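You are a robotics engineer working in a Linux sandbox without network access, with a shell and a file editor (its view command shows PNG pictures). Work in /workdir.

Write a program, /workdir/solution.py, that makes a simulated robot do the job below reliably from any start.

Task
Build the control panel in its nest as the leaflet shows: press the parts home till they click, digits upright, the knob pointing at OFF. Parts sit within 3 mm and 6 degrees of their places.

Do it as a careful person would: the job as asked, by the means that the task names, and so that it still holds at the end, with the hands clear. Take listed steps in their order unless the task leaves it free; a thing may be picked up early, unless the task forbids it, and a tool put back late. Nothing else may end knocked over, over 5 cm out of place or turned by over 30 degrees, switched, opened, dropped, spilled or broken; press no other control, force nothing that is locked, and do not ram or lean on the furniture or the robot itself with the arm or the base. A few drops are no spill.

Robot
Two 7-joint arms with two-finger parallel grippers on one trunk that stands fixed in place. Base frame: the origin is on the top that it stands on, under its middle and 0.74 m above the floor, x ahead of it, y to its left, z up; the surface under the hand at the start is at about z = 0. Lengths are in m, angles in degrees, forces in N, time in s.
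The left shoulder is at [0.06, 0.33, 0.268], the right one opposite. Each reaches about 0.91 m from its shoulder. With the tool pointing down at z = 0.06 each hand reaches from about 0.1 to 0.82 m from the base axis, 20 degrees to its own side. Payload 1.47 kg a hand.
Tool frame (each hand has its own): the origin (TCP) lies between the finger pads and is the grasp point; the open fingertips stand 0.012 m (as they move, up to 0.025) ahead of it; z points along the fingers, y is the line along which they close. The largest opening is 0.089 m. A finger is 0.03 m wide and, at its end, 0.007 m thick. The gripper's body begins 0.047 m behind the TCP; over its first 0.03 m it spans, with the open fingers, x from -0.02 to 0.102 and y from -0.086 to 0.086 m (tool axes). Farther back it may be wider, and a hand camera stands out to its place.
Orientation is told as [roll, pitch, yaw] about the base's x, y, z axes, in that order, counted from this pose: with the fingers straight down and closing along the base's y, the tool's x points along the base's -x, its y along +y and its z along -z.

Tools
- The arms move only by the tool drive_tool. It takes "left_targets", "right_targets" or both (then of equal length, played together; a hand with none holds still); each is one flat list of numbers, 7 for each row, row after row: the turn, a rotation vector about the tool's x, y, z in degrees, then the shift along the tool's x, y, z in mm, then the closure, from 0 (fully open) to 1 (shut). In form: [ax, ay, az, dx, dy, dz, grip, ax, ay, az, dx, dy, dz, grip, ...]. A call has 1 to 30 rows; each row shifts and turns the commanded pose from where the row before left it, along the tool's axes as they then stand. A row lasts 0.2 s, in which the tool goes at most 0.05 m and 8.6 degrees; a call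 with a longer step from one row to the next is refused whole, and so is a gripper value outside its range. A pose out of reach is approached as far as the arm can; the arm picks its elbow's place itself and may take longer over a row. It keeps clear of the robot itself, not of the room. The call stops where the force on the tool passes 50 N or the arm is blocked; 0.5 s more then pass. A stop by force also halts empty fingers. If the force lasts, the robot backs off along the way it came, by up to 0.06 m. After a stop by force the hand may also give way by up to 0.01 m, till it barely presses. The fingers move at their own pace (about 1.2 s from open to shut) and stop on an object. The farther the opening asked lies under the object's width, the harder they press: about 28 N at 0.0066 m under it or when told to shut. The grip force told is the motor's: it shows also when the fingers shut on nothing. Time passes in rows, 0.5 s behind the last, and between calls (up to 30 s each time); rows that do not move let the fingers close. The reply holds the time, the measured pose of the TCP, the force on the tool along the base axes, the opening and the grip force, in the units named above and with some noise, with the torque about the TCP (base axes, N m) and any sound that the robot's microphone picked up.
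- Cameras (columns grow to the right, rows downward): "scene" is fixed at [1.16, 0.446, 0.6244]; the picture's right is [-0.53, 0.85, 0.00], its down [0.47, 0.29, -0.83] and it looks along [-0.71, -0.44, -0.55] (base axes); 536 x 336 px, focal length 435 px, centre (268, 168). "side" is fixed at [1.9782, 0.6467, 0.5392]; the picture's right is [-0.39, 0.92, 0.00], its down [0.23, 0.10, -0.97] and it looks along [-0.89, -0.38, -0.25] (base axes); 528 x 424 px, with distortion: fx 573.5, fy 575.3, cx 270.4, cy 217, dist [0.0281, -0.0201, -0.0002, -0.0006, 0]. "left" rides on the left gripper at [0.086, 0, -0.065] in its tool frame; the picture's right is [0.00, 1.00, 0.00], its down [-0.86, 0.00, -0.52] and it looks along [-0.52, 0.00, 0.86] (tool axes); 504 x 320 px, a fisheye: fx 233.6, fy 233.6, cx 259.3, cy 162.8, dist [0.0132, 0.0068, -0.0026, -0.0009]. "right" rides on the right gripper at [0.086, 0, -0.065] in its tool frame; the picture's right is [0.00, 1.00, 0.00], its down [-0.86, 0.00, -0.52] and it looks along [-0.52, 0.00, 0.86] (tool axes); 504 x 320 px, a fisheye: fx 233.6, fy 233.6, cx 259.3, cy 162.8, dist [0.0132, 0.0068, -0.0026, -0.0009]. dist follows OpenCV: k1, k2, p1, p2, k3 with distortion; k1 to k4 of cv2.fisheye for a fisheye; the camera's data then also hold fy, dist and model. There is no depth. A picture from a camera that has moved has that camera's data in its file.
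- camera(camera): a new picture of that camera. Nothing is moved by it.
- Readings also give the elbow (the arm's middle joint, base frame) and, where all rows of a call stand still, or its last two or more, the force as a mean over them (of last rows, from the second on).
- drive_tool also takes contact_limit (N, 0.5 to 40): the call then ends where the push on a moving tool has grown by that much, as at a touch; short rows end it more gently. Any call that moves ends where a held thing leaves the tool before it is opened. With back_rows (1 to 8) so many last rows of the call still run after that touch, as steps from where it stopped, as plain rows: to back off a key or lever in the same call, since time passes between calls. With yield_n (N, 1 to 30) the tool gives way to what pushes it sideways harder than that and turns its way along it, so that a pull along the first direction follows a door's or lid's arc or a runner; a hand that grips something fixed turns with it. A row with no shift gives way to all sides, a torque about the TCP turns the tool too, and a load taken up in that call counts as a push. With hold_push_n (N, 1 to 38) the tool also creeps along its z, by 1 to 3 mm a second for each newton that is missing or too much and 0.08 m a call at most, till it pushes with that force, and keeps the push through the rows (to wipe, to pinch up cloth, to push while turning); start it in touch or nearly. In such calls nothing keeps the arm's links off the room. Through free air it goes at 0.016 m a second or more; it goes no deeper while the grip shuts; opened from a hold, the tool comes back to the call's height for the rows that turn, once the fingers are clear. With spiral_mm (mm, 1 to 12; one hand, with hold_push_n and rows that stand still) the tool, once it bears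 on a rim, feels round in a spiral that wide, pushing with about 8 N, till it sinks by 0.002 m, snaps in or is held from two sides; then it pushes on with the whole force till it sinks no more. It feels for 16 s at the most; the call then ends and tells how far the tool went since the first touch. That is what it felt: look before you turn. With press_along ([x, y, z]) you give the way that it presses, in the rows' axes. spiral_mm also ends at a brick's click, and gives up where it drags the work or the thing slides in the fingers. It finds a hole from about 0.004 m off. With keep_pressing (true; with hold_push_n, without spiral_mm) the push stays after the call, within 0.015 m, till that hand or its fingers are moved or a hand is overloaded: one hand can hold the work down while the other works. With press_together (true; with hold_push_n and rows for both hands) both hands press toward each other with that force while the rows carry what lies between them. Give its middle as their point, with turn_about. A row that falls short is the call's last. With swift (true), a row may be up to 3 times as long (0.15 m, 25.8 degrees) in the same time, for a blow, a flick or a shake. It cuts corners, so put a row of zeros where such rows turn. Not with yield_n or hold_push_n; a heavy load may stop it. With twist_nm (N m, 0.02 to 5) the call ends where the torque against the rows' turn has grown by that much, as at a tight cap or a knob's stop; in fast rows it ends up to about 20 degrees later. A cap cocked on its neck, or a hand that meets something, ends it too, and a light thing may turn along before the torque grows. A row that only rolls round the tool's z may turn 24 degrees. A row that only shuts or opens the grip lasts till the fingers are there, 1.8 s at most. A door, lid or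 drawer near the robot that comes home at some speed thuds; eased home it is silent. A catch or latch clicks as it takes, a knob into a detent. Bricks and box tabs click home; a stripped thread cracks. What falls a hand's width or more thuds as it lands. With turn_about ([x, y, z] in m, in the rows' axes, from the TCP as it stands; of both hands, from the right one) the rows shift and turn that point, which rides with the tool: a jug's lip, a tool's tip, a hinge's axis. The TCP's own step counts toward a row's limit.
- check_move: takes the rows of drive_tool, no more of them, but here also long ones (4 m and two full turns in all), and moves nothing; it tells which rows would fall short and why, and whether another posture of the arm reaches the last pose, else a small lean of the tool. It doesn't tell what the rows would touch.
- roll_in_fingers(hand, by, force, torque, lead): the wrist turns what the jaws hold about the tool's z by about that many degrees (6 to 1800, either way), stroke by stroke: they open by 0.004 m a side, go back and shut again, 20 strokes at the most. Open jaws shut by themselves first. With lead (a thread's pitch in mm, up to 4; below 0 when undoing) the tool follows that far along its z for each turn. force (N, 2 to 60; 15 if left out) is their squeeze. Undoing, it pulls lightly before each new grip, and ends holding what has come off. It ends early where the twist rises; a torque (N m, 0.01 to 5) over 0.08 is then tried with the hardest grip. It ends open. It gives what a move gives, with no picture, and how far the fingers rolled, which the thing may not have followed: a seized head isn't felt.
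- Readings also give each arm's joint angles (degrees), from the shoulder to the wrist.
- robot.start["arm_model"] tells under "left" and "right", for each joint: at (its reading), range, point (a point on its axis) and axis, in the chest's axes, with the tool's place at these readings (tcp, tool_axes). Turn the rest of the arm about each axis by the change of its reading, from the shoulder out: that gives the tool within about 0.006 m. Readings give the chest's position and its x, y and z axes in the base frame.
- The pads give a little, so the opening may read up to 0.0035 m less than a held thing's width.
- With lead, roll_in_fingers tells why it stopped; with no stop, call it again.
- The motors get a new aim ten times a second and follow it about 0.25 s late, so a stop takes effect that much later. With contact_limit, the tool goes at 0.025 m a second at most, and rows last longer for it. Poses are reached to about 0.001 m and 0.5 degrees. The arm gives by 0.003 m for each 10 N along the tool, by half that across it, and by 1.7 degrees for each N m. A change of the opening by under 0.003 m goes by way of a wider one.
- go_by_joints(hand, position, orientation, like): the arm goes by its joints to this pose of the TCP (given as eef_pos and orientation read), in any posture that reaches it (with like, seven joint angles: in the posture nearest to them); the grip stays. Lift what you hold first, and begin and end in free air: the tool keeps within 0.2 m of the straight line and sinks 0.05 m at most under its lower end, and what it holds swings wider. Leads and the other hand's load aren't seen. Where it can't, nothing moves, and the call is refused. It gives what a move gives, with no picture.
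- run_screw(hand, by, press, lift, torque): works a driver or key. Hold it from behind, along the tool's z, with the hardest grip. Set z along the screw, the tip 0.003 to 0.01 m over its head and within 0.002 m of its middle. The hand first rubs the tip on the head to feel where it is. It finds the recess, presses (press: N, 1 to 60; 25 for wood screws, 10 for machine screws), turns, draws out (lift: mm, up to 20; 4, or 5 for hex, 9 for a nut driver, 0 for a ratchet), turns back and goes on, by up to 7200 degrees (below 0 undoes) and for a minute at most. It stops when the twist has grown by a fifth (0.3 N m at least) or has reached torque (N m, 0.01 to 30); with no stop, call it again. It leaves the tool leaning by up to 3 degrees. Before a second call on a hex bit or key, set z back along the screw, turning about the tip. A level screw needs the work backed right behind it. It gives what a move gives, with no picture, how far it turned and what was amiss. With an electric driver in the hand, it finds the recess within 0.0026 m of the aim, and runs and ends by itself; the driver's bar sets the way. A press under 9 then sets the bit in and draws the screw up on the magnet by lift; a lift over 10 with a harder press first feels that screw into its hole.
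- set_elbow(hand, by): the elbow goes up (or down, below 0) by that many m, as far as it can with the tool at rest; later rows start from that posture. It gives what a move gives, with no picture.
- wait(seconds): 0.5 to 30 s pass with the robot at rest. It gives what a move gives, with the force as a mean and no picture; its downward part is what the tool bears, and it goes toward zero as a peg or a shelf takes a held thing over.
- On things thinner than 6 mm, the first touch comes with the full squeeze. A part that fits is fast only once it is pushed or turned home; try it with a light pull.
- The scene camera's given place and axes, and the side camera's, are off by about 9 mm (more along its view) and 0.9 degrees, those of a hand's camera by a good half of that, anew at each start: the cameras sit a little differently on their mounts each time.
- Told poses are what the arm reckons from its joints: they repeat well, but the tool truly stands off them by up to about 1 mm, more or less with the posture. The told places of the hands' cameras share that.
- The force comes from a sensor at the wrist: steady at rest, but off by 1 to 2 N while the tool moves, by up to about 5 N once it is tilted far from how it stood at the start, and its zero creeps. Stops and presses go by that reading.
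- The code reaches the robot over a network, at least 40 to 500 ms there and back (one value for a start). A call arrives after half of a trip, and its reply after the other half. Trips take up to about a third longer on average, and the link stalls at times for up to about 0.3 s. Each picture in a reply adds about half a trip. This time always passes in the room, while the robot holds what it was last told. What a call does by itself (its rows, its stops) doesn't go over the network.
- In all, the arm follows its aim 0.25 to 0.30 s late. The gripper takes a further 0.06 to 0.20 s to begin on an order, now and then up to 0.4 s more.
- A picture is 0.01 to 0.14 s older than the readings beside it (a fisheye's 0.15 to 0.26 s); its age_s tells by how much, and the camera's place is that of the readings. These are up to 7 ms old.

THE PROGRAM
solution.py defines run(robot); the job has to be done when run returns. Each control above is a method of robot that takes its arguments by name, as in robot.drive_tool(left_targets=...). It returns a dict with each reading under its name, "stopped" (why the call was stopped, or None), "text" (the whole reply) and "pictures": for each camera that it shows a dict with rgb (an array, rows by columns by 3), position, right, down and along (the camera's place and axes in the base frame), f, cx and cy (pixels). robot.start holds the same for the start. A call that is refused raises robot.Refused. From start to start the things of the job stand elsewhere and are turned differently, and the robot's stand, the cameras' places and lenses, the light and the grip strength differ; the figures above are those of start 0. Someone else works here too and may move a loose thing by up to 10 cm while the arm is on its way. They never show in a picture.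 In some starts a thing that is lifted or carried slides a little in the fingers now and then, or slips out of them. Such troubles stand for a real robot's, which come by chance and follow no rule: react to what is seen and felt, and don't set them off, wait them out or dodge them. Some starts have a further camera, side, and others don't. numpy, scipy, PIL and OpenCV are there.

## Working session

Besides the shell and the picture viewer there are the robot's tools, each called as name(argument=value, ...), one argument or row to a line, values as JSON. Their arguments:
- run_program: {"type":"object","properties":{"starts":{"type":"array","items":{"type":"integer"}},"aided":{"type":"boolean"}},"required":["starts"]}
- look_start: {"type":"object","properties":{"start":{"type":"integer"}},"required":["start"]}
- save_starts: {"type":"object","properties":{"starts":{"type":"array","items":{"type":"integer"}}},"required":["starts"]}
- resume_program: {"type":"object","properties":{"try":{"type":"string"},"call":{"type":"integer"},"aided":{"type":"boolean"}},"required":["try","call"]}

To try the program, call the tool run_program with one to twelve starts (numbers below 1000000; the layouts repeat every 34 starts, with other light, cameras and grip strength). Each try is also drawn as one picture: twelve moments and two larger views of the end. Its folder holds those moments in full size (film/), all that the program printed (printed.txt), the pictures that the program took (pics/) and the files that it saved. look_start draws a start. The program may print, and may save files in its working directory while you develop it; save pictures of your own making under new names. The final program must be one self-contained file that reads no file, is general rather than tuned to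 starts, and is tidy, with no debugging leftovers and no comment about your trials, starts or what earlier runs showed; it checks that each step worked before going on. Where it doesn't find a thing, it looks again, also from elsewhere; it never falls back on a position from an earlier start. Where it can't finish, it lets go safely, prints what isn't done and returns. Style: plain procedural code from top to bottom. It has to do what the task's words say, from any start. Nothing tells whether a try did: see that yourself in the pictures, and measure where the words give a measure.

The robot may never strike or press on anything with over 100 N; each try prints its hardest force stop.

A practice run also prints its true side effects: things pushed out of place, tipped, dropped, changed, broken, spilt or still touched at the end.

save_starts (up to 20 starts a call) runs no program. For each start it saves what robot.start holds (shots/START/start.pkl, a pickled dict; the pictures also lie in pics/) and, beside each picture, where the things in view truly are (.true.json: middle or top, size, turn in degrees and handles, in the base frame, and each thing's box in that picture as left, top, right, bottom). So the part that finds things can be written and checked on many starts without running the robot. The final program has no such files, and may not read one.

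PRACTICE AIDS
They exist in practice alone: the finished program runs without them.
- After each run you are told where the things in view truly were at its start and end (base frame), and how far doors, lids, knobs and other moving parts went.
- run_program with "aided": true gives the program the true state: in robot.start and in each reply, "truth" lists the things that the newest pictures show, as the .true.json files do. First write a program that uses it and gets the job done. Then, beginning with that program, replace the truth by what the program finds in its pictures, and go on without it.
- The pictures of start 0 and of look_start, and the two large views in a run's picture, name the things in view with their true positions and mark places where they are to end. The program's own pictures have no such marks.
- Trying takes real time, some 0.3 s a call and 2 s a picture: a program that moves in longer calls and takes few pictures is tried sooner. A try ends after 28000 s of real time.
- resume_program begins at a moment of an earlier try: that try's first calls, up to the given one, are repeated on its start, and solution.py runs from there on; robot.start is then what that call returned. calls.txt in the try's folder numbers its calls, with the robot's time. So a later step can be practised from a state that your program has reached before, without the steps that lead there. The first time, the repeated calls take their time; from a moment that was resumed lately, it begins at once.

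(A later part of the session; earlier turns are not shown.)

```bash
cd /workdir; cat src/50_finding.py src/60_moves.py
```

```text
# ------------------------------------------------------------------ finding things

CELL = 3.0
LIKELY, SURE = 1.4, 2.35
DECKS = {"nest": 12, "tray": 12.5, "housing": 3, "board": 3, "fascia": 12}
BENCH = np.moveaxis(np.mgrid[-120:1050:CELL, -720:720:CELL], 0, -1)
IN_REACH = norm(np.abs(BENCH) - SHOULDER["left"][:2], axis=-1) < 950


def cell_at(points):
    return tuple(np.clip(np.int32((points[..., :2] - BENCH[0, 0]) / CELL + 0.5), 0, np.array(BENCH.shape[:2]) - 1).T)


def near_nest(length, width):
    """The cells that are no farther than this from the nest's middle, along and across it."""
    return np.all(np.abs(local(known("nest").pose, np.dstack([BENCH, 0 * BENCH[..., 0]]))) < (length, width, 99), -1)


def map_of(views, floor):
    """The colours that the views show just above a floor round the nest, the steep and near views counting most."""
    points = np.dstack([BENCH, np.full(BENCH.shape[:2], floor + 14)])
    near = near_nest(585, 430) & IN_REACH if known("nest") else np.s_[:]
    points, colours, total, weights = points[near], np.zeros(BENCH.shape[:2] + (len(COLOURS),), np.float32), 0, 1e-3
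    for view in views:
        away = eye_of(view)[:3, 3] - points
        clear = in_sight(view, points - 12 * away / away[..., 2:], job.things)
        weight = (clear * (300 * away[..., 2] / (away ** 2).sum(-1)) ** 2)[..., None]
        x, y = np.moveaxis(np.rint(project(view, points) * (weight > 0)).astype(int), -1, 0)
        total, weights = total + weight * view.colours[y, x], weights + weight
    colours[near] = total / weights
    return colours


def cells_under(thing):
    under = np.zeros(BENCH.shape[:2], np.uint8)
    for solid in thing.kind.solids:
        rim = carry(thing.pose, edges_of([solid], max(solid[2].max() / 30, 2))[0])
        if rim[:, 2].min() < 45:
            cv2.fillConvexPoly(under, cv2.convexHull(np.int32(np.rint((rim[:, 1::-1] - BENCH[0, 0, ::-1]) / CELL))), 1)
    return under > 0


def deck_heights():
    """For each cell the height at which a fallen part would come to lie."""
    return np.max([cells_under(thing) * (thing.pose[2, 3] + DECKS[thing.name]) for thing in job.things if thing.name in DECKS], 0)


def spots_of(kind, colours, count):
    """Merits and rough poses of the patches on a map that have a kind's colours and size, the best first."""
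    shade = colours[..., [np.bincount(kind.colours).argmax()] if kind.large else np.unique(kind.colours)].sum(-1)
    span = np.arange(-(kind.size[0] // (2 * CELL)) - 8, kind.size[0] // (2 * CELL) + 9) * CELL
    points = np.dstack(np.meshgrid(span, span, [0], indexing="ij"))
    prisms = [(is_round, centre * (1, 1, 0), half + (0, 0, 99)) for is_round, centre, half in kind.solids]
    yaws, merits = range(0, 180, 4 if kind.large else 30), []
    for yaw in yaws:
        gap = gap_to(prisms, local(turn("z", yaw), points) + kind.middle)
        inside, rim = gap < 0, (gap > 4) & (gap < 14)
        merits.append(cv2.filter2D(shade, -1, inside / inside.sum() - (0.6 if kind.large else 1.5) * rim / rim.sum()))
    merit, spots = np.max(merits, 0), []
    while len(spots) < count and merit.max() > 0.2:
        cell = np.unravel_index(merit.argmax(), merit.shape)
        spots.append((merit[cell], shift(*BENCH[cell]) @ turn("z", yaws[np.argmax([each[cell] for each in merits])])))
        merit[norm(BENCH - BENCH[cell], axis=-1) < max(kind.size[0] / 3, 14)] = 0
    return spots


def best_views(thing):
    """The views that show the most of a thing from the nearest."""
    skin = carry(thing.pose, thing.kind.skin)
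    merits = np.array([in_sight(view, skin, all_but(thing)) @ norm(skin - eye_of(view)[:3, 3], axis=1) ** -2.0
                       for view in job.views])
    return [job.views[index] for index in np.argsort(-merits)[:6 if thing.kind.large else 4] if merits[index]]


def annealed(merit, poses, spread, rounds):
    """Looks round the given poses, in ever smaller random steps, for the one of most merit."""
    best, spread = np.array(poses), np.r_[spread[:3], np.radians(spread[3:])]
    for scale in np.geomspace(1, 0.15, rounds):
        tried = np.vstack([best, nudged(np.resize(best, (90, 4, 4)), dice.normal(size=(90, 6)) * spread * scale)])
        best = tried[np.argsort(-merit(tried))[:6]]
    return best[0]


def rate(thing):
    """Notes how well a thing agrees with its views. The merit of a small one adds its edges' crispness and its shading."""
    thing.score = thing.merit = agreement(thing.kind, thing.pose[None], thing.views, job.things)[0]
    if not thing.kind.large:
        crispness = np.hstack([0] + [edge_errors(view, thing.kind, thing.pose, job.things, 2)[3] for view in thing.views])
        thing.shading = resemblance(thing.kind, thing.pose[None], [patch_of(view, thing) for view in thing.views])[0]
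        thing.merit += crispness.mean() + thing.shading
    return thing


def made_out(name, poses, spread):
    """The thing that fits the views best near the given poses."""
    kind, slack = KINDS[name], FREE if spread[2] else FLAT
    thing = thing_at(name, poses[len(poses) // 2])
    thing.views = best_views(thing)
    rough = annealed(lambda tried: agreement(kind, tried, thing.views, job.things), poses, spread, 7 if spread[2] else 4)
    thing.pose = fitted(kind, rough, thing.views, job.things, slack)
    return rate(thing)


def guesses_at(name, spot):
    """What a part would be if it lay at a spot, in each way that it can lie."""
    kind = KINDS[name]
    if kind.large:
        spread = (4, 4, 4, 5, 5, 1.5) if name in PERCHED else (3, 3, 0, 0, 0, 1.5)
        return [made_out(name, [spot @ turn("z", yaw) @ shift(x) @ rests_of(kind)[0] for x in range(-30, 31, 3)], spread)
                for yaw in range(0, kind.period, 180)]
    return [made_out(name, [spot @ turn("z", yaw) @ rest for yaw in range(0, 360, 15)], (4, 4, 0, 0, 0, 12))
            for rest in rests_of(kind)]


def settle_pose(part):
    """Works out from its outline and shading in the close views how a small part lies. Tells how much upright leads."""
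    kind, foot, found = part.kind, shift(*middle_of(part)[:2], lowest_of(part)), []
    patches = [patch_of(view, part) for view in part.views]
    for rest in rests_of(kind):
        for yaws in np.split(np.arange(0, 360, 10), 3 if 45 < tilt_of(rest) < 135 else 1):
            found.append(annealed(lambda tried: resemblance(kind, tried @ rest, patches),
                                  [foot @ turn("z", yaw) for yaw in yaws], (2.5, 2.5, 0, 0, 0, 15), 5) @ rest)
            found.append(fitted(kind, found[-1], part.views, job.things, reaches=(1.5, 1.5)))
    merits = 2 * resemblance(kind, np.array(found), patches) + agreement(kind, np.array(found), part.views, job.things)
    merits[:2] += 0.05
    given, merit, part.pose = part.pose, rate(part).merit, found[merits.argmax()]
    if given[:3, 2] @ part.pose[:3, 2] > 0.99 and merit > rate(part).merit:
        part.pose = given
    rate(part)
    return merits[:2].max() - merits[2:].max()


def missing(name):
    return (PARTS + ["nest", "tray", "rack", "rack"]).count(name) - sum(thing.name == name for thing in job.things)


def known(name):
    return next((thing for thing in job.things if thing.name == name), None)


def doubts_about(guess):
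    """It speaks against a guess if only one view shows it, and each time that the part was not found there."""
    return (len(guess.views) < 2) + sum(norm(middle_of(guess) - place) < 15 for place in job.absent[guess.name])


def detect(names, least=LIKELY, on_decks=False):
    """Adds and returns the missing things of these names that the views show on the table, or on the large things.

    A guess counts for more where the table was bare before.
    """
    names, count = [name for name in names if missing(name)], len(job.things)
    if not names:
        return []
    floor = deck_heights() if on_decks else np.zeros(BENCH.shape[:2])
    large, colours, guesses = KINDS[names[0]].large, map_of(job.views, floor), []
    for thing in job.things:
        if not (on_decks and thing.name in DECKS):
            colours[cells_under(thing)] = 0.5 * (large and (thing.name in PERCHED or names[0] in PERCHED))
    for name in names:
        for merit, spot in spots_of(KINDS[name], colours, missing(name) + 3 + len(job.absent[name])):
            cell = cell_at(spot[:3, 3])
            for guess in guesses_at(name, shift(z=floor[cell] + 10 * (name in PERCHED)) @ spot):
                prior = 0.05 * (tilt_of(guess.pose) < 1) + 0.4 * job.bare[cell] - 0.5 * doubts_about(guess)
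                guess.merit += 0.7 + merit / 2 if large else merit + prior
                guesses.append(guess)
    for guess in sorted(guesses, key=lambda guess: -guess.merit - (guess.name in GAUDY)):
        others = [thing for thing in job.things
                  if not large or thing.name == "leaflet" or guess.name == "rack" and thing.name not in PERCHED]
        if guess.merit > least and missing(guess.name) and room_round(guess, others) > -2.5:
            job.things.append(guess)
    return job.things[count:]


# ------------------------------------------------------------------ moving

JOINT_STEP = np.array([2.5, 2.5, 3, 3, 5, 5, 9])
VIEW_LEANS = [(0, 0)] + list(product((25, 50), range(0, 360, 45)))


class Hitch(Exception):
    """A step did not work."""


def note(reply):
    """Keeps a reply's readings and sounds, and counts the catches that hold."""
    heard = " ".join(line for line in reply["text"].splitlines() if line.startswith("heard"))
    job.read.update(reply)
    job.heard += heard
    job.catches += heard.count("snap") - heard.count("pop")
    return reply


def told_tool(hand):
    return pose_of(1000 * np.array(job.read[hand + "_eef_pos"]), turn("xyz", job.read[hand + "_orientation"]) @ DOWN)


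def tool_pose(hand):
    return pose_of(job.offset[hand]) @ told_tool(hand)


def joints_of(hand):
    return np.array(job.read[hand + "_joint angles"])


def opening_of(hand):
    return 1000 * job.read[hand + "_width"]


def drive(hand, goal, opening=None, pace=25.0, rest=0, **options):
    """Moves the tool in a straight line, about pace mm a row, and then rests for so many rows."""
    if opening is not None:
        job.closure[hand] = float(np.clip(1 - opening / WIDEST, 0, 1))
    start = tool_pose(hand)
    way = difference(start, goal)
    count = min(int(max(norm(way[:3]) / pace, np.degrees(norm(way[3:])) / 8)) + 1, 30 - rest)
    poses = [nudged(start, way * min(index / count, 1)) for index in range(count + rest + 1)]
    rows = []
    for here, there in zip(poses, poses[1:]):
        step = difference(np.eye(4), inv(here) @ there)
        rows += np.r_[np.degrees(step[3:]), step[:3], job.closure[hand]].round(4).tolist()
    return note(job.robot.drive_tool(**{hand + "_targets": rows}, **options))


def aim(hand, goal):
    """Moves the tool to a pose in free air and corrects what its joints leave over."""
    for _ in range(3):
        if drive(hand, goal, rest=2)["stopped"]:
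            raise Hitch(f"the {hand} hand was stopped")
        if norm(difference(tool_pose(hand), goal)[:2]) < 0.3:
            return


def feel_to(hand, goal, pace):
    """Moves the tool gently toward a pose till it is there, bears on something or hears a snap."""
    for _ in range(4):
        before = tool_pose(hand)
        stopped = drive(hand, goal, pace=pace, contact_limit=5)["stopped"]
        if not stopped or "snap" in job.heard or min(norm(difference(tool_pose(hand), pose)[:3]) for pose in (before, goal)) < 1.5:
            return


def swing(hand, joints):
    """Goes to a posture by the joints, in short stages. Tells whether the arm has kept to that way."""
    start = joints_of(hand)
    stride = JOINT_STEP * (6 if arm_room(hand, np.linspace(start, joints, 12)).min() < 30 else 10)
    for stage in np.linspace(start, joints, int((np.abs(joints - start) / stride).max()) + 2)[1:]:
        goal = link_poses(hand, stage)[0, -1]
        angles = Rotation.from_matrix((goal @ DOWN)[:3, :3]).as_euler("xyz", degrees=True)
        try:
            note(job.robot.go_by_joints(hand=hand, position=((goal[:3, 3] - job.offset[hand]) / 1000).tolist(),
                                        orientation=angles.tolist(), like=stage.tolist()))
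        except job.robot.Refused:
            drive(hand, goal)
        if job.read["stopped"]:
            raise Hitch(f"the {hand} arm was stopped or lost its load")
        if norm(balls_of(hand, joints_of(hand)) - balls_of(hand, stage), axis=-1).max() > 45:
            return False
    return True


def hand_room(hand, tool):
    """The least gap round a hand and its load, which also keep above the height of the loose parts."""
    bodies, load = [gripper_at(tool, opening_of(hand))], job.held[hand]
    if load:
        bodies.append(thing_at(load.name, tool @ load.in_hand))
    return min(min(room_round(body, all_but(load) + [IDLE_ARM[hand], KEEP_OUT]), lowest_of(body) - 40) for body in bodies)


def is_free(hand, a, b, ends):
    """Whether the way between two postures has ample room. Near the ends (posture, room) of a route less will do."""
    joints = np.linspace(a, b, int((np.abs(b - a) / JOINT_STEP).max()) + 2)
    needed = np.min([np.minimum(room - 2 + (np.abs(joints - end) / JOINT_STEP).max(1), AMPLE - 4) for end, room in ends], 0)
    return (np.all(arm_room(hand, joints) > needed)
            and all(hand_room(hand, tool) > need for tool, need in zip(link_poses(hand, joints)[:, -1], needed)))


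def route_between(hand, start, goal):
    """Postures that lead freely from start to goal. Where need be, random branches grow from both till they meet."""
    ends = [(end, min(arm_room(hand, end)[0], hand_room(hand, link_poses(hand, end)[0, -1]))) for end in (start, goal)]
    trees, route = ([[start]], [[goal]]), [start, goal] * int(is_free(hand, start, goal, ends))
    for attempt in range(1500):
        if route:
            break
        own, other = trees[attempt % 2], trees[1 - attempt % 2]
        branch = own[dice.integers(len(own))]
        twig = (branch[-1] + (other[0][0] - branch[-1]) * dice.uniform(0, 0.7, 7) * (1, 0.3, 1, 1, 1, 1, 1)
                + dice.normal((0, -2, 0, 0, 0, 0, 0), 3) * JOINT_STEP)
        if in_range(twig, 5) and is_free(hand, twig, branch[-1], ends):
            own.append(branch + [twig])
            nearest = min(other, key=lambda branch: norm((branch[-1] - twig) / JOINT_STEP))
            if is_free(hand, nearest[-1], twig, ends):
                route = (own[-1] + nearest[::-1])[::-1 if attempt % 2 else 1]
    for index in range(len(route) - 2, 0, -1):
        if is_free(hand, route[index - 1], route[index + 1], ends):
            del route[index]
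    return route[1:]


def travel(hand, goal):
    """Takes the arm to a posture, with the other arm parked."""
    if np.any(goal != PARKED[hand]):
        park(OTHER[hand])
    for _ in range(2):
        if not (route := route_between(hand, joints_of(hand), goal)):
            break
        if all(swing(hand, joints) for joints in route):
            return
    raise Hitch(f"the {hand} arm finds no free way")


def park(hand):
    if np.abs(joints_of(hand) - PARKED[hand]).max() > 15:
        travel(hand, PARKED[hand])


def look(hand):
    note(job.robot.wait(seconds=0.5))
    picture = job.robot.camera(camera=hand)["pictures"][hand]
    job.views.append(view_of(hand, picture, told_tool(hand), opening_of(hand)))
    return job.views[-1]


def look_at(point, distance, across=(0, 0, 0), slant=0):
    """Takes a view of a point at about this slant, from a place that is easy to reach and new.

    The picture's width is turned toward the direction across.
    """
    options, earlier = [], np.reshape([eye_of(view)[:3, 3] for view in job.views], (-1, 3))
    for hand, yaw, (lean, bearing), farther in product(SIDE, range(0, 360, 45), VIEW_LEANS, (0, 70)):
        bearing += np.degrees(np.arctan2(*(point - SHOULDER[hand])[1::-1]))
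        eye = shift(*point) @ turn("yz", (lean, bearing)) @ shift(z=distance + farther) @ turn("z", yaw) @ DOWN
        cost = (4 * np.sum(unit(point - earlier) @ eye[:3, 2] > 0.92) + abs(lean - slant) / 15 + farther / 25
                + 6 * np.abs(across @ eye[:3, 1:3]).sum() - SIDE[hand] * point[1] / 300 + dice.uniform(0, 0.5))
        options += [(cost + awkwardness(joints) + np.abs(joints - joints_of(hand)).max() / 100, hand, joints, eye[:3, 3])
                    for joints in postures(hand, eye @ turn("x", -8) @ inv(CAMERA))[:2]]
    costs, eyes = np.array([option[0] for option in options]), np.reshape([option[3] for option in options], (-1, 3))
    for thing in job.things:
        if (gap := gap_to(thing.kind.solids, local(thing.pose, point))) > 0:
            costs += 12 * hidden_by(thing.kind.solids, local(thing.pose, point), local(thing.pose, eyes), min(0.8 * gap, 15))
    for _, hand, joints, _ in (options[index] for index in np.argsort(costs)):
        if arm_room(hand, joints)[0] > AMPLE and hand_room(hand, link_poses(hand, joints)[0, -1]) >= AMPLE:
            travel(hand, joints)
            return look(hand)
    return None
```

```bash
cd /workdir; cat src/70_survey.py src/75_grips.py
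```

```text
# ------------------------------------------------------------------ taking stock

def look_round():
    """Views the bench from high up between the arms. The elbows are drawn in first, away from the wall."""
    for hand in sorted(SIDE, key=lambda hand: abs(told_tool(hand)[1, 3])):
        swing(hand, np.array([15, -10, 0, 100, 0, 90, joints_of(hand)[6]]))
    for hand, side in SIDE.items():
        for x, y, z, yaw, pitch in ((480, 120, 240, 20, 0), (440, 160, 210, 105, 25), (370, 80, 200, 180, 20),
                                    (360, 80, 200, 270, 0), (460, 60, 210, 280, 25), (460, 60, 230, 200, 0)):
            travel(hand, postures(hand, shift(x, side * y, z) @ turn("yz", (pitch, side * yaw)) @ DOWN)[0])
            look(hand)


def find_nest():
    """Finds the nest and the other large things, and learns from their edges how the cameras are mounted."""
    for reaches in (np.geomspace(10, 3, 10), np.geomspace(4, 1.5, 5)):
        del job.things[len(STAND):]
        for name in LARGE_THINGS:
            detect([name])
        calibrate(job.views, loose(LARGE_THINGS), reaches)


def find_leaflet(nest):
    """The leaflet stands behind the nest and leans back. Its foot is the front of a wide pale patch."""
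    pale = map_of(job.views, -14)[..., list(COLOURS).index("pale")]
    strip = np.array(list(product(range(-255, 256, 10), range(-15, 16, 6), [0])))
    signs = np.where((np.abs(strip[:, 0]) < 210) & (strip[:, 1] > 0), 1, -1)
    feet = [nest @ shift(x, y) @ turn("z", yaw)
            for x, y, yaw in product(range(-150, 151, 10), range(250, 410, 4), np.arange(-9, 9.1, 1.5))]
    merits = [signs @ pale[cell_at(carry(foot, strip))] for foot in feet]
    return thing_at("leaflet", feet[np.argmax(merits)] @ turn("x", 60))


def take_stock():
    look_round()
    find_nest()
    if not known("nest"):
        raise Hitch("the nest is not to be seen")
    nest = known("nest").pose
    stand_ins = [thing_at("leaflet", nest @ shift(x, 280) @ turn("x", 60)) for x in (-70, 70)]
    job.things += [thing_at("wall and meter", nest)] + stand_ins
    for x, y in ((0, 230), (340, 150), (-340, 150), (340, -190), (-340, -190)):
        look_at(carry(nest, (x, y, 0)), 300)
    job.things = all_but(*stand_ins, *loose(PARTS))
    job.things.append(find_leaflet(nest))
    for name in LARGE_THINGS:
        detect([name])
    calibrate(job.views, loose(LARGE_THINGS), (3, 2, 2, 1.5, 1.5, 1.5))
    detect(["rack"])
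    detect(SMALL_PARTS)
    job.built = [known("nest")]


def drop_views():
    """Keeps of the views only where they showed the bare table."""
    job.bare |= map_of(job.views, -12)[..., 0] > 0.4
    for keeper in [job] + job.things:
        keeper.views = []


def restock():
    """Looks at the racks and at what else the large parts have been hiding."""
    drop_views()
    for x in (-260, -120, 120, 260):
        look_at(carry(known("nest").pose, (x, 120, 0)), 260)
    job.things = all_but(*loose(["rack"]))
    detect(["rack"])
    detect(SMALL_PARTS, (LIKELY + SURE) / 2)
    LOG("STOCK", stock())


def loose(names):
    return [thing for thing in job.things if thing.name in names and not thing.seated]


def forget(part):
    job.things = all_but(part)
    job.absent[part.name].append(middle_of(part))


def mark_on(part, pose):
    """Where the mark on a part's top lies in the part's frame, were it in this pose, and how plainly it shows."""
    points = part.kind.size * dice.uniform((-0.5, -0.5, 1), (0.5, 0.5, 1), (3000, 3))
    points = points[gap_to(part.kind.solids, points - (0, 0, 5)) < -2.5]
    weights, plainness = np.full(len(points), 1e-9), 0
    for view in part.views:
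        facing = max(unit(eye_of(view)[:3, 3] - middle_of(part)) @ pose[:3, 2] - 0.15, 0)
        seen = in_sight(view, carry(pose, points))
        strength = sample(view.rgb, project(view, carry(pose, points))) @ TINTS[part.name]
        glow = seen * np.maximum(strength - np.median(strength), 0)
        weights += facing * glow ** 2
        plainness += facing * seen.mean() * min(glow.max() / 12 - 1, 1)
    return weights @ points / weights.sum(), plainness


def read_mark(part):
    """Settles by its mark which way up and which way round a part is."""
    turned = part.pose @ shift(z=part.kind.size[2]) @ turn("x", 180)
    part.pose = max(part.pose, turned, key=lambda pose: mark_on(part, pose)[1])
    x, y, _ = mark_on(part, part.pose)[0]
    part.pose = part.pose @ turn("z", np.degrees(np.arctan2(-x, y)))


def read_digits(display):
    """Settles which way round the display is: it has a digit at its left end and a blank above the unit at its right."""
    digit = np.array(list(product(range(-17, -9), range(-5, 2), [20])))
    display.pose = max(display.pose, display.pose @ turn("z", 180), key=lambda pose: sum(
        sample(view.rgb, project(view, carry(pose, digit))).mean() for view in display.views))


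def is_gone(thing, neighbour):
    """Whether the views show a thing's place well, and it isn't there."""
    others = all_but(thing) + [neighbour]
    views = [view for view in job.views if in_sight(view, carry(thing.pose, thing.kind.skin), others).mean() > 0.7]
    return views and agreement(thing.kind, thing.pose[None], views, others)[0] < 0.2


def look_closely(supposed):
    """Takes a part off the list and two close views of its place. Returns the part as they show it, or None."""
    place, large = middle_of(supposed), supposed.kind.large
    for _ in range(2):
        look_at(place, 210 if large else 170, supposed.pose[:3, 0] * large)
    job.things = all_but(supposed)
    for thing in loose(PARTS):
        if gap_between(supposed, thing, 120) < 120 and is_gone(thing, supposed):
            forget(thing)
            LOG("  gone", thing.name, pp(thing.pose), err(thing, thing.pose))
    spot = supposed.pose if large else shift(*place[:2], deck_heights()[cell_at(place)] * (lowest_of(supposed) > 2))
    part = max(guesses_at(supposed.name, spot), key=lambda guess: guess.merit)
    if part.merit > (0.55 if large else 1.0):
        return part
    LOG("  merit", round(part.merit, 2), pp(part.pose), err(part, part.pose))
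    forget(supposed)
    return None


def comb_decks(name):
    """A part that has fallen on a thing of its own colour shows only by its shape. Tries every place for that."""
    floor = deck_heights()
    places = np.dstack([BENCH, floor])[::4, ::4][floor[::4, ::4] > 0]
    hints = [guess for place in places for guess in guesses_at(name, shift(*place)) if room_round(guess, job.things) > -2.5]
    fresh = (hint for hint in sorted(hints, key=lambda hint: -hint.merit - 2 * hint.shading) if not doubts_about(hint))
    for hint in islice(fresh, 4):
        LOG("  comb", pp(hint.pose), round(hint.merit, 2), round(hint.shading, 2), err(hint, hint.pose))
        if part := look_closely(hint):
            if part.shading > 0.25:
                job.things.append(part)
                return
            forget(hint)


def search(name):
    """Looks over the bench, beginning where the part was seen last. Ever fainter hints get a close look."""
    nest, large = known("nest").pose, KINDS[name].large
    first = ([nest[:3, 3]] + job.absent[name])[-1] * (1, 1, 0)
    places = [first, first] + list(carry(nest, list(product(range(-450, 451, 180), (-300, -120, 50, 220), [0]))))
    drop_views()
    for count, place in enumerate(sorted(places, key=lambda place: norm(place - first))):
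        look_at(place, 240)
        least = LIKELY if large else np.interp(count, (3, 14, len(places) - 1), (SURE, 1.8, LIKELY))
        for on_decks in [False] * (count > 0) + [True] * (count % 3 == 1 and not large):
            for hint in detect([name], least, on_decks):
                LOG("  hint", count, pp(hint.pose), round(hint.merit, 2), on_decks, err(hint, hint.pose))
                if part := look_closely(hint):
                    job.things.append(part)
            if not missing(name):
                return
    if not large and not loose([name]):
        comb_decks(name)


def examine(supposed):
    """Makes sure where and how a part lies. Returns the part as it is now seen."""
    name, large = supposed.name, supposed.kind.large
    drop_views()
    if not (part := look_closely(supposed)):
        detect([name], LIKELY if large else SURE)
        raise Hitch(f"the {name} is not where it was")
    if not large and (settle_pose(part) < 0.05 or part.merit < LIKELY):
        for _ in range(2):
            look_at(middle_of(part), 170, slant=50)
        part.views = best_views(part)
        settle_pose(part)
    job.things.append(part)
    detect(SMALL_PARTS, SURE)
    if norm((middle_of(part) - middle_of(supposed))[:2]) > 14:
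        raise Hitch(f"the {name} has been moved")
    if name in TINTS:
        read_mark(part)
    if name == "display":
        read_digits(part)
    return part


# ------------------------------------------------------------------ planning how to hold a part

HOVER = 65.0
UP = np.array([0.0, 0.0, 1.0])
# How a part is held while it is put in: the tool's turn (0 closes along y), the fingertips' place, the width there.
FITTING_GRIPS = {
    "housing": (0, (0, 0, 12), 58), "board": (90, (-17.5, 6, 8), 22), "buzzer": (90, (0, -4, 9), 14),
    "relay": (90, (0, -4, 12), 16), "display": (90, (0, -4, 11), 44), "ring": (90, (0, 0, 15), 42),
    "fascia": (0, (0, 0, 7), 58), "grey button": (0, (0, 0, 10), 14), "green button": (0, (0, 0, 10), 15),
    "red button": (0, (0, 0, 10), 14), "window": (90, (0, 2, 5.5), 50), "knob": (0, (0, 0, 8), 35)}
HANDLES = {"board": box(-17.5, 8, 22, 20, 3, 20.5)}
PAD = np.array(list(product(range(-15, 16), [0], range(-15, 1))))


def grip_at(tips, width, cost, **more):
    """A grip is the tool's pose in the part's frame."""
    return SimpleNamespace(tool=tips @ shift(z=-finger_tip(width)), width=width, cost=cost, **more)


def bite_of(kind, tips, width):
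    """How far inside their rims the pads touch a part."""
    touch = np.all([gap_to(kind.solids, carry(tips, PAD + (0, y, 0))) < 0.05 for y in (-width / 2, width / 2)], 0)
    return (np.minimum(15 - np.abs(PAD[:, 0]), -PAD[:, 2]) * touch).max()


@lru_cache
def fitting_grips(name):
    """The grips for putting a part in: either way round, and a little to the side."""
    yaw, place, width = FITTING_GRIPS[name]
    grips = []
    for aside, more in product((0, -1, 1, -2, 2), range(0, 360, 30 if name == "knob" else 180)):
        tips = pose_of(place) @ turn("z", yaw + more) @ shift(aside * (12 if width == 58 else 4.5)) @ DOWN
        if bite_of(KINDS[name], tips, width) >= 4:
            grips.append(grip_at(tips, width, abs(aside)))
    return grips


def moving_grips(part):
    """Grips for laying a part elsewhere, each with the pose it is laid in. A tipped part is turned toward upright."""
    kind, axis, tipped = part.kind, np.abs(part.pose[2, :3]).argmax(), round(tilt_of(part.pose) / 90)
    _, centre, half = HANDLES.get(part.name, (False, kind.middle, kind.size / 2))
    up, side = np.eye(3)[axis] * np.sign(part.pose[2, axis]), np.eye(3)[axis - 1]
    foot = pose_of(centre - half[axis] * up, np.c_[np.cross(side, up), side, up])
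    spins = [foot @ turn("z", spin) @ inv(foot) for spin in range(0, 90, 15 if kind.solids[0][0] and axis == 2 else 90)]
    grips = []
    offsets = range(-60, 61, 20) if half[0] > 100 else range(-12, 13, 2) if tipped else (-10, -8, -4, 0, 4, 8, 10)
    for yaw, tilt, offset, height in product(range(0, 360, 90), range(-60, 61, 15), offsets, (1.3, 3, 6, 10)):
        width, leaning = 2 * half[axis - 1 - yaw // 90 % 2], turn("yz", (tilt, yaw))
        rise = height + 15 * abs(leaning[2, 0]) - offset * leaning[2, 0]
        tips = foot @ shift(z=rise) @ leaning @ shift(offset) @ DOWN
        if width > 70 or (bite := bite_of(kind, tips, width)) < 3 + bool(tipped):
            continue
        for flip in ((0,), (0, 90, -90), (0, 60, -60, 75, -75))[tipped]:
            laid = turn("y", tilt + flip) @ DOWN @ inv(tips)
            under = lowest_of(thing_at(part.name, laid))
            drop = max(under + 1 + 15 * abs(np.sin(np.radians(tilt + flip))), 0) * bool(flip)
            if abs(tilt + flip) <= 60 and drop < 9 and (abs(flip) < 90 or tilt_of(laid) < 1 and drop < 2):
                laid = shift(*-carry(laid, kind.middle)[:2], drop - under) @ laid
                cost = abs(tilt) / 15 + abs(offset) / 8 + 20 / bite + 5 * (bite < 4) + 2 / height + drop / 2 + 30 * (tipped and not flip)
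                grips += [grip_at(spin @ tips, width, cost, laid=laid @ inv(spin)) for spin in spins]
    return grips


def access(hand, part, pose, grip):
    """How a hand comes at a part in this pose with this grip and what that costs, or None if it can't."""
    tool, others = pose @ grip.tool, all_but(part) + [IDLE_ARM[hand], KEEP_OUT]
    headroom = gap_to(KEEP_OUT.kind.solids, tool[:3, 3]) > 50
    way = unit(headroom * (UP - tool[2, 1] * tool[:3, 1]) - 0.5 * tool[:3, 2])
    path = [shift(*distance * way) @ tool for distance in (0, 10, 28, HOVER)]
    failures = sum(1 + (failed[:3, 0] @ tool[:3, 0] > 0.9) for failed in job.failed[hand]
                   if norm(difference(tool, failed)[:3]) < 15 and failed[:3, 2] @ tool[:3, 2] > 0.98)
    if failures > 3 or not len(low := postures(hand, tool)[:6]) or lowest_of(gripper_at(tool, grip.width)) < 0.8:
        return None
    tight = min(room_round(gripper_at(step, grip.width), others, 8) for step in path[:2])
    if tight < 0.8 or not len(high := postures(hand, path[-1])):
        return None
    high = high[np.abs(high - low[:, None]).max(2).argmin(1)]
    rooms = np.minimum(arm_room(hand, low), arm_room(hand, high))
    costs = np.maximum(awkwardness(low), awkwardness(high)) / 2 + np.maximum(25 - rooms, 0) / 5
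    costs[(rooms < 5) | (np.abs(high - low).max(1) > 40)] = np.inf
    if costs.min() == np.inf:
        return None
    room, opening = 0.6, None
    others += [thing_at(part.name, pose)] * int(part.kind.large)
    for play in (8, 5, 3, 1.5):
        if room < play:
            gap = min(room_round(gripper_at(step, grip.width + 2 * play), others, min(play, tight)) for step in path)
            if gap > room * 4 / 3:
                room, opening = gap, grip.width + 2 * play
    if not opening:
        return None
    return SimpleNamespace(hand=hand, grip=grip, pose=pose, way=way, opening=opening, joints=high[costs.argmin()],
                           cost=costs.min() + 6 / room - 0.75 + 4 * failures)


def cheapest_first(part, options):
    """Yields the accesses for options (cost, hand, pose, grip) by their whole cost, working out as few as it can."""
    queue = sorted((option[0], index, None) for index, option in enumerate(options))
    while queue:
        cost, index, found = heappop(queue)
        _, hand, pose, grip = options[index]
        if found:
            yield found
        elif found := access(hand, part, pose, grip):
            heappush(queue, (cost + found.cost, index, found))


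def plan_to_fit(part, seat):
    """The accesses for taking a part and for putting it straight into its seat, or None."""
    puts = [access(hand, part, seat, grip) for hand in SIDE for grip in fitting_grips(part.name) if not is_tipped(part.pose)]
    options = [(put.cost + put.grip.cost, put.hand, part.pose @ turn("z", spin), put.grip)
               for put in puts if put for spin in range(0, 360, part.kind.period or 15)]
    take = next(cheapest_first(part, options), None)
    return take and (take, access(take.hand, part, seat, take.grip))


def free_spots(part, hand):
    """Costs and poses of bare places near a part and in easy reach, for a small part of both hands."""
    taken = np.any([cells_under(thing) for thing in all_but(part)] + [~job.bare, BENCH[..., 0] < 60], 0)
    room = CELL * cv2.distanceTransform(np.uint8(~taken), cv2.DIST_L2, 5) - part.kind.size[1] / 2
    away = norm(BENCH - part.pose[:2, 3], axis=-1)
    effort = away / 300 + 8 * (away < 40) * (not part.kind.large)
    for each in [hand] if part.kind.large else SIDE:
        effort += np.maximum(np.abs(norm(BENCH - SHOULDER[each][:2], axis=-1) - 460) - 130, 0) / 25
    spots, span = [], int(part.kind.size[0] / 2 / CELL)
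    for yaw in range(0, 180, 15 if part.kind.large else 30):
        end = np.int32((span - part.kind.size[1] / 3 / CELL) * turn("z", yaw)[1::-1, 0])
        line = cv2.line(np.zeros((2 * span + 1,) * 2, np.uint8), span - end, span + end, 1)
        cost = effort + 100 / np.clip(cv2.erode(room, line), 1, 100)
        for _ in range(8 if part.kind.large else 12):
            cell = np.unravel_index(cost.argmin(), cost.shape)
            spots += [(cost[cell] + dice.uniform(), shift(*BENCH[cell]) @ turn("z", yaw + more)) for more in (0, 180)]
            cost[norm(BENCH - BENCH[cell], axis=-1) < 50] = np.inf
    return spots


def heading_of(pose):
    """Where a part's x axis points or, if it is tipped, its foot."""
    return yaw_of(pose @ turn("y", 90 * is_tipped(pose)))


def unhandiness(part, pose):
    """What it costs if not both hands could take a part from this pose to put it in or, if tipped, to stand it up."""
    grip = fitting_grips(part.name)[0]
    if is_tipped(pose):
        leaning = shift(*carry(pose, part.kind.middle)[:2], 15) @ turn("zyz", (180, -60, heading_of(pose))) @ DOWN
        grip = grip_at(inv(pose) @ leaning, grip.width, 0)
    return (25, 4, 0)[sum(access(hand, part, pose, grip) is not None for hand in SIDE)]


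def plan_to_move(part):
    """The accesses for taking a part and for laying it on a free spot, or None."""
    spots = {hand: free_spots(part, hand) for hand in SIDE}
    options = [(grip.cost, hand, part.pose, grip) for grip in moving_grips(part) for hand in SIDE]
    for take in islice(cheapest_first(part, options), 12):
        laid = turn("z", -heading_of(take.grip.laid)) @ take.grip.laid
        puts = [(cost + unhandiness(part, spot @ laid), take.hand, spot @ laid, take.grip)
                for cost, spot in spots[take.hand] if room_round(thing_at(part.name, spot @ laid), all_but(part)) > 8]
        if put := next(cheapest_first(part, puts), None):
            return take, put
    return None
```

```bash
cd /workdir; cat src/80_handling.py src/xbase.py
```

```text
# ------------------------------------------------------------------ handling a part

def above(tool, access, distance):
    return shift(*distance * access.way) @ tool


def let_go(access):
    """Opens the fingers and draws the hand back."""
    hand = access.hand
    drive(hand, tool_pose(hand), access.opening, rest=2)
    if part := job.held[hand]:
        part.pose, job.held[hand] = tool_pose(hand) @ part.in_hand, None
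    drive(hand, above(tool_pose(hand), access, HOVER), pace=12)


def pick_up(part, take):
    hand, width, others = take.hand, take.grip.width, all_but(part)
    travel(hand, take.joints)
    drive(hand, tool_pose(hand), take.opening, rest=2)
    view, pose, slack = look(hand), take.pose, (5, 5, 0.001, 0.001, 0.001, 1)
    if part.kind.large:
        pose, slack = fitted(part.kind, pose, part.views + [view], others, FREE), (5, 5, 0.5, 0.5, 0.5, 2)
    pose = fitted(part.kind, pose, [view], others, slack)
    LOG("  hover", dd(take.pose, pose), agreement(part.kind, pose[None], [view], others), err(part, pose))
    if agreement(part.kind, pose[None], [view], others)[0] < (0.72 if part.kind.large else 0.55) * part.score:
        raise Hitch(f"the {part.name} is no longer where it was")
    goal, job.heard = pose @ take.grip.tool, ""
    aim(hand, above(goal, take, 28))
    feel_to(hand, goal, 5)
    if norm(difference(tool_pose(hand), goal)[:3]) < 2.5:
        drive(hand, tool_pose(hand), width - 8, rest=3)
    LOG("  grip", dd(goal, tool_pose(hand)), round(opening_of(hand) - width, 1))
    if abs(opening_of(hand) - width) > 1.5:
        job.failed[hand].append(goal)
        if opening_of(hand) < width - 6.5:
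            forget(part)
        let_go(take)
        raise Hitch(f"the fingers did not close on the {part.name}")
    part.in_hand, job.held[hand] = inv(tool_pose(hand)) @ pose, part
    part.in_hand[1, 3] = inv(take.grip.tool)[1, 3]
    drive(hand, above(tool_pose(hand), take, HOVER), pace=10)


def check_grip(part, access):
    hand = access.hand
    if opening_of(hand) < access.grip.width - 4:
        part.pose, job.held[hand], job.views = tool_pose(hand) @ part.in_hand, None, []
        forget(part)
        drive(hand, shift(z=20) @ tool_pose(hand), rest=8)
        raise Hitch(f"the {part.name} slipped out of the fingers")


def bring_over(part, put):
    """Carries a part to above its goal and looks how it now sits in the fingers."""
    check_grip(part, put)
    travel(put.hand, put.joints)
    view, tool = look(put.hand), tool_pose(put.hand)
    check_grip(part, put)
    pose = fitted(part.kind, tool @ part.in_hand, [view], (), (1, 1, 0.3, 0.2, 2, 3), tool)
    if part.name == "knob":
        pose = along_stroke(pose, view)
    LOG("  in hand", dd(part.in_hand, inv(tool) @ pose), agreement(part.kind, pose[None], [view], ()), err(part, pose))
    part.pose, part.in_hand = pose, inv(tool) @ pose
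    return view


def lay_down(part, put):
    bring_over(part, put)
    goal, job.heard = put.pose @ inv(part.in_hand), ""
    drive(put.hand, above(goal, put, 25))
    feel_to(put.hand, shift(z=-0.5) @ goal, 2)
    check_grip(part, put)
    LOG("  laid", dd(goal, tool_pose(put.hand)), job.read[put.hand + "_wrist_force"])
    if tool_pose(put.hand)[2, 3] > goal[2, 3] + 10:
        job.failed[put.hand].append(goal)
        drive(put.hand, above(goal, put, HOVER), pace=10)
        raise Hitch(f"the {part.name} can't be laid down there")
    let_go(put)


def seat_pose(seat):
    """A seat's pose, reckoned from the topmost large part that is in place."""
    base = job.built[-1]
    return base.pose @ inv(dict(SEATS).get(base.name, np.eye(4))) @ seat


def knob_error(pose, view, seat):
    return abs(yaw_of(inv(seat_pose(seat)) @ along_stroke(pose, view)))


def press_home(part, put, seat, spiral):
    """Lowers a part into its seat and presses it. Tells whether it clicked or, if it has no catch, went down fully."""
    hand, base = put.hand, job.built[-1]
    view = bring_over(part, put)
    before = base.pose
    base.pose = fitted(base.kind, base.pose, [view], all_but(base), (5, 5, 0.1, 0.05, 0.05, 2))
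    goal, job.heard = seat_pose(seat) @ inv(part.in_hand), ""
    aim(hand, shift(z=30) @ goal)
    if part.name == "knob":
        # It may turn in the fingers on its way, and can't be turned once it has clicked.
        feel_to(hand, shift(z=3) @ goal, 3)
        if "snap" not in job.heard and knob_error(tool_pose(hand) @ part.in_hand, look(hand), seat) > 3.5:
            LOG("  knob turned")
            return False
    feel_to(hand, shift(z=-3) @ goal, 3)
    LOG("  base", dd(before, base.pose)[[0, 1, 5]], "touch", dd(goal, tool_pose(hand))[:3], job.read[hand + "_wrist_force"], job.heard)
    for push in (12, 20):
        if "snap" in job.heard:
            break
        check_grip(part, put)
        high = tool_pose(hand)[2, 3] > goal[2, 3] + 1.3
        drive(hand, tool_pose(hand), rest=6, hold_push_n=push, **({"spiral_mm": spiral} if high else {}))
        LOG("  press", high, dd(goal, tool_pose(hand))[:3], job.read[hand + "_wrist_force"], job.heard, (job.read["stopped"] or "")[30:70])
        if part.name in SILENT and tool_pose(hand)[2, 3] < goal[2, 3] + 1.3:
            return True
    return "snap" in job.heard


def put_in(part, put, seat):
    """Presses a part home, lets go of it and looks whether it sits in its place."""
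    for spiral in (3, 5):
        if press_home(part, put, seat, spiral):
            break
        drive(put.hand, above(tool_pose(put.hand), put, HOVER), pace=10)
    else:
        job.failed[put.hand].append(put.pose @ put.grip.tool)
        raise Hitch(f"the {part.name} won't go home")
    let_go(put)
    view = look(put.hand)
    part.pose = fitted(part.kind, seat_pose(seat), [view], all_but(part))
    LOG("  seated", dd(seat_pose(seat), part.pose)[[0, 1, 5]], agreement(part.kind, part.pose[None], [view], all_but(part)), job.heard, err(part, part.pose))
    if agreement(part.kind, part.pose[None], [view], all_but(part))[0] < 0.3:
        forget(part)
        raise Hitch(f"the {part.name} does not show in its place")
    if part.name == "knob" and knob_error(part.pose, view, seat) > 6:
        print("Not done: the knob is on, but it does not point at OFF.")
    if part.name == "knob": print("KNOB", round(yaw_of(inv(seat_pose(seat)) @ along_stroke(part.pose, view)), 1))  # LOG(
    part.seated = True
    if part.kind.large:
        job.built.append(part)


def press_on(part):
    """Presses on a part that is in its seat with the shut fingers, if they can get at it."""
    top = part.kind.middle[2] + part.kind.size[2] / 2
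    options = [(abs(y), hand, part.pose, grip_at(shift(0, y, top) @ turn("z", yaw) @ DOWN, 2, 0))
               for hand, y, yaw in product(SIDE, (0, -4, 12), range(0, 360, 90))]
    if push := next(cheapest_first(part, options), None):
        hand, goal, job.heard = push.hand, part.pose @ push.grip.tool, ""
        travel(hand, push.joints)
        drive(hand, tool_pose(hand), push.grip.width, rest=2)
        aim(hand, above(goal, push, 20))
        feel_to(hand, above(goal, push, -3), 3)
        drive(hand, tool_pose(hand), rest=6, hold_push_n=12)
        LOG("  pressed on", part.name, dd(goal, tool_pose(hand))[:3], job.read[hand + "_wrist_force"], job.heard, job.catches)
        drive(hand, above(goal, push, HOVER), pace=12)


def make_fast(seat):
    """While a catch has popped open, presses on the parts that are in, the nearest to a seat first."""
    parts = [thing for thing in job.things if thing.seated and thing.name not in SILENT]
    for part in 2 * sorted(parts, key=lambda part: norm(part.pose[:3, 3] - seat_pose(seat)[:3, 3])):
        if job.catches < len(parts):
            with suppress(Hitch, job.robot.Refused):
                press_on(part)
    if job.catches < len(parts):
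        print("Not done: a catch has popped open and won't click again.")
    job.catches = len(parts)


def transfer(part, take, put, seat=None):
    """Takes a part to its seat, or else to a free spot. If that fails, it is laid back, or else set down right there."""
    try:
        pick_up(part, take)
        if seat is None:
            lay_down(part, put)
        else:
            put_in(part, put, seat)
    finally:
        if job.held[take.hand]:
            with suppress(Hitch, job.robot.Refused):
                lay_down(part, take)
        if job.held[take.hand]:
            job.heard = ""
            feel_to(take.hand, shift(z=20 - tool_pose(take.hand)[2, 3]) @ tool_pose(take.hand), 10)
            let_go(take)


def in_the_way(part, goal):
    """The loose parts that lie on a part or on its seat."""
    lifted = thing_at(part.name, shift(z=12) @ part.pose)
    return [other for other in loose(PARTS) if other is not part and (
        gap_between(other, goal) < 8 or gap_between(other, lifted) < -1 and middle_of(other)[2] > middle_of(part)[2])]


def fit(name, seat):
    """Does one step of the leaflet. Where the part can't go straight in, it or a neighbour is first laid elsewhere."""
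    neighbours, vain_searches = [], 0
    for attempt in range(24):
        if attempt % 8 == 0:
            job.failed = {hand: [] for hand in SIDE}
        try:
            if missing(name) and vain_searches < (1 if loose([name]) else 3):
                search(name)
                vain_searches += missing(name) > 0
            if not loose([name]):
                raise Hitch(f"no {name} is to be seen")
            goal = thing_at(name, seat_pose(seat))
            part = max(loose([name]), key=lambda part: room_round(part, all_but(part)) - tilt_of(part.pose) + dice.uniform(0, 5))
            blockers, neighbours = neighbours or in_the_way(part, goal), []
            part = examine(dice.choice(blockers) if blockers else part)
            LOG(part.name.upper(), pp(part.pose), round(part.score, 2), round(part.merit, 2), round(job.read["time"]), err(part, part.pose))
            if not blockers and (plan := plan_to_fit(part, goal.pose)):
                transfer(part, *plan, seat)
                return
            if not (plan := plan_to_move(part)):
                neighbours = [other for other in loose(PARTS) if other is not part and gap_between(part, other, 45) < 45]
                raise Hitch(f"the hands can't get at the {part.name}")
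            LOG("MOVE", part.name, plan[0].hand, pp(plan[0].pose @ plan[0].grip.tool), "->", pp(plan[1].pose @ plan[1].grip.tool))
            transfer(part, *plan)
        except (Hitch, job.robot.Refused) as hitch:
            LOG("HITCH", hitch)
            print(f"Trying again: {hitch}.")
    raise Hitch(f"the {name} could not be put in")


def begin(robot):
    pictures = robot.start["pictures"]
    job.robot, job.read, job.heard, job.catches = robot, dict(robot.start), "", 0
    job.things, job.views = [thing_at(*each) for each in STAND], []
    job.absent = {name: [] for name in KINDS}
    job.held, job.closure = dict.fromkeys(SIDE), dict.fromkeys(SIDE, 0.0)
    job.bare = np.zeros(BENCH.shape[:2], bool)
    job.offset = {hand: np.zeros(3) for hand in SIDE}
    job.mount = {hand: inv(told_tool(hand)) @ told_pose(pictures[hand]) for hand in SIDE}
    job.table = {hand: table_tone(pictures[hand]) for hand in SIDE}


def run(robot):
    begin(robot)
    to_do = list(SEATS)
    try:
        take_stock()
        LOG("STOCK", stock())
        while to_do:
            fit(*to_do[0])
            name, seat = to_do.pop(0)
            make_fast(seat)
            if name in PERCHED:
                with suppress(Hitch, robot.Refused):
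                    restock()
        print("All parts are in.")
    except (Hitch, robot.Refused) as hitch:
        print(f"Stopped: {hitch}. Not put in: {', '.join(name for name, _ in to_do)}.")
    for hand in SIDE:
        with suppress(Hitch, robot.Refused):
            park(hand)


import pickle,time,os,traceback
np.set_printoptions(suppress=True,linewidth=200,precision=2)
PICS=[]; SPENT={}
def pp(T): return f"{T[:3,3].round(1)} yaw {yaw_of(T):.1f} tilt {tilt_of(T):.1f}"
def dd(a,b): d=difference(a,b); return np.r_[d[:3],np.degrees(d[3:])].round(1)
HITCHES=[]; MAXH=16; LOGF=[]
NAMES={'panel housing':'housing','circuit board':'board','light ring':'ring','relay':'relay','display module':'display','buzzer':'buzzer','fascia':'fascia','red power button':'red button','grey option button':'grey button','green start button':'green button','display window':'window','program knob':'knob'}
def err(part,pose):
    m=carry(pose,part.kind.middle); T=[t for t in job.robot.truth or [] if NAMES.get(t['name'])==part.name]
    if not T: return ''
    t=min(T,key=lambda t:norm(1000*np.array(t['centre'])-m))
    return f"| true {(1000*np.array(t['centre'])-m).round(1)} tilt {t['tilt']}/{tilt_of(pose):.0f}"+(f" yaw {wrapped(t['yaw']-yaw_of(pose),180):.0f}" if part.kind.period else '')
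def stock(): return ' '.join(f"{t.name[:5]}{middle_of(t)[:2].round().astype(int)}{tilt_of(t.pose):.0f}:{getattr(t,'merit',t.score):.2f}" for t in loose(PARTS+['rack','tray']))+' missing '+str([n for n in set(PARTS) if missing(n)])
def LOG(*a):
    if not LOGF: LOGF.append(open('log.txt','w'))
    if a[0]=='HITCH': HITCHES.append(str(a[1]))
    print(f"{job.robot.n}/{len(PICS)}",' '.join(str(x) for x in a).replace('   ',' ').replace('  ',' ').replace('[ ','['),flush=True,file=LOGF[0])
    if len(HITCHES)>MAXH: raise SystemError('too many')
def state(): return pickle.dumps(dict(mount=job.mount,offset=job.offset,things=[{k:v for k,v in vars(t).items() if k not in('kind','views')} for t in job.things],held={h:t and t.name for h,t in job.held.items()}))
_look=look
def look(c):
    v=_look(c); p=dict(v.lens); p['tag']=''; p['cam']=c; p['truth']=job.robot.truth; p['state']=state(); p['n']=job.robot.n
    p['S']={k:x for k,x in job.read.items() if k!='pictures'}; v.index=len(PICS)
    PICS.append(0)
    with open('pics.pkl','ab') as f: pickle.dump([p],f)
    return v
class Spy:
    def __init__(s,r): s.r=r; s.truth=None; s.n=0; s.start=r.start; s.Refused=r.Refused; s.log=open('trace.txt','w')
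    def call(s,n,k):
        try: return getattr(s.r,n)(**k)
        except s.Refused as e: print(s.n,'REFUSED',n,e,np.round(k.get('like',0)),file=s.log,flush=True); raise
    def __getattr__(s,n):
        def f(**k):
            s.n+=1; t0=wall(); x=s.call(n,k); T=SPENT.setdefault(n,[0,0]); T[0]+=1; T[1]+=wall()-t0
            if 'pop' in x['text']: _print('POP',s.n)
            if 'leant' in x['text']: _print('LEANT',s.n,[l for l in x['text'].split('\n') if 'leant' in l])
            if n=='go_by_joints' and (o:=norm(balls_of(k['hand'],np.array(x[k['hand']+'_joint angles']))-balls_of(k['hand'],np.array(k['like'])),axis=-1).max())>25: _print(s.n,'OFF',round(o),np.round(k['like']),file=s.log)
            if n=='camera': s.truth=x.get('truth')
            else:
                h=k.get('hand') or ('left' if 'left_targets' in k else 'right')
                if n!='wait': print(s.n,n[:5],h[0],{a:b for a,b in k.items() if np.isscalar(b) and a!='hand'},np.round(1000*np.array(x[h+'_eef_pos']),1),x[h+'_orientation'],'w',round(1000*x[h+'_width'],1),'F',x[h+'_wrist_force'],np.round(x[h+'_joint angles']).astype(int),x['stopped'] or '',[l for l in x['text'].split('\n') if not l.startswith(('left','right','time','chest','stopped'))] or '',file=s.log,flush=True)
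            return x
        return f
def dump():
    pickle.dump({k:(v if k!='pictures' else {h:v[h] for h in SIDE}) for k,v in job.robot.start.items()},open('start.pkl','wb'))
_run=run
_print=print
def print(*a,**k):
    if not str(a[0]).startswith('Trying'): _print(*a,**k)
def run(robot):
    job.robot=robot; dump()
    try: _run(Spy(robot))
    except Exception as e: traceback.print_exc(file=open('error.txt','w')); print('ERROR',repr(e)[:100])
    print('MB',__import__('resource').getrusage(0).ru_maxrss//1024,'seated',sum(t.seated for t in job.things),'hitches',len(HITCHES),'cpu',round(time.process_time()))
```

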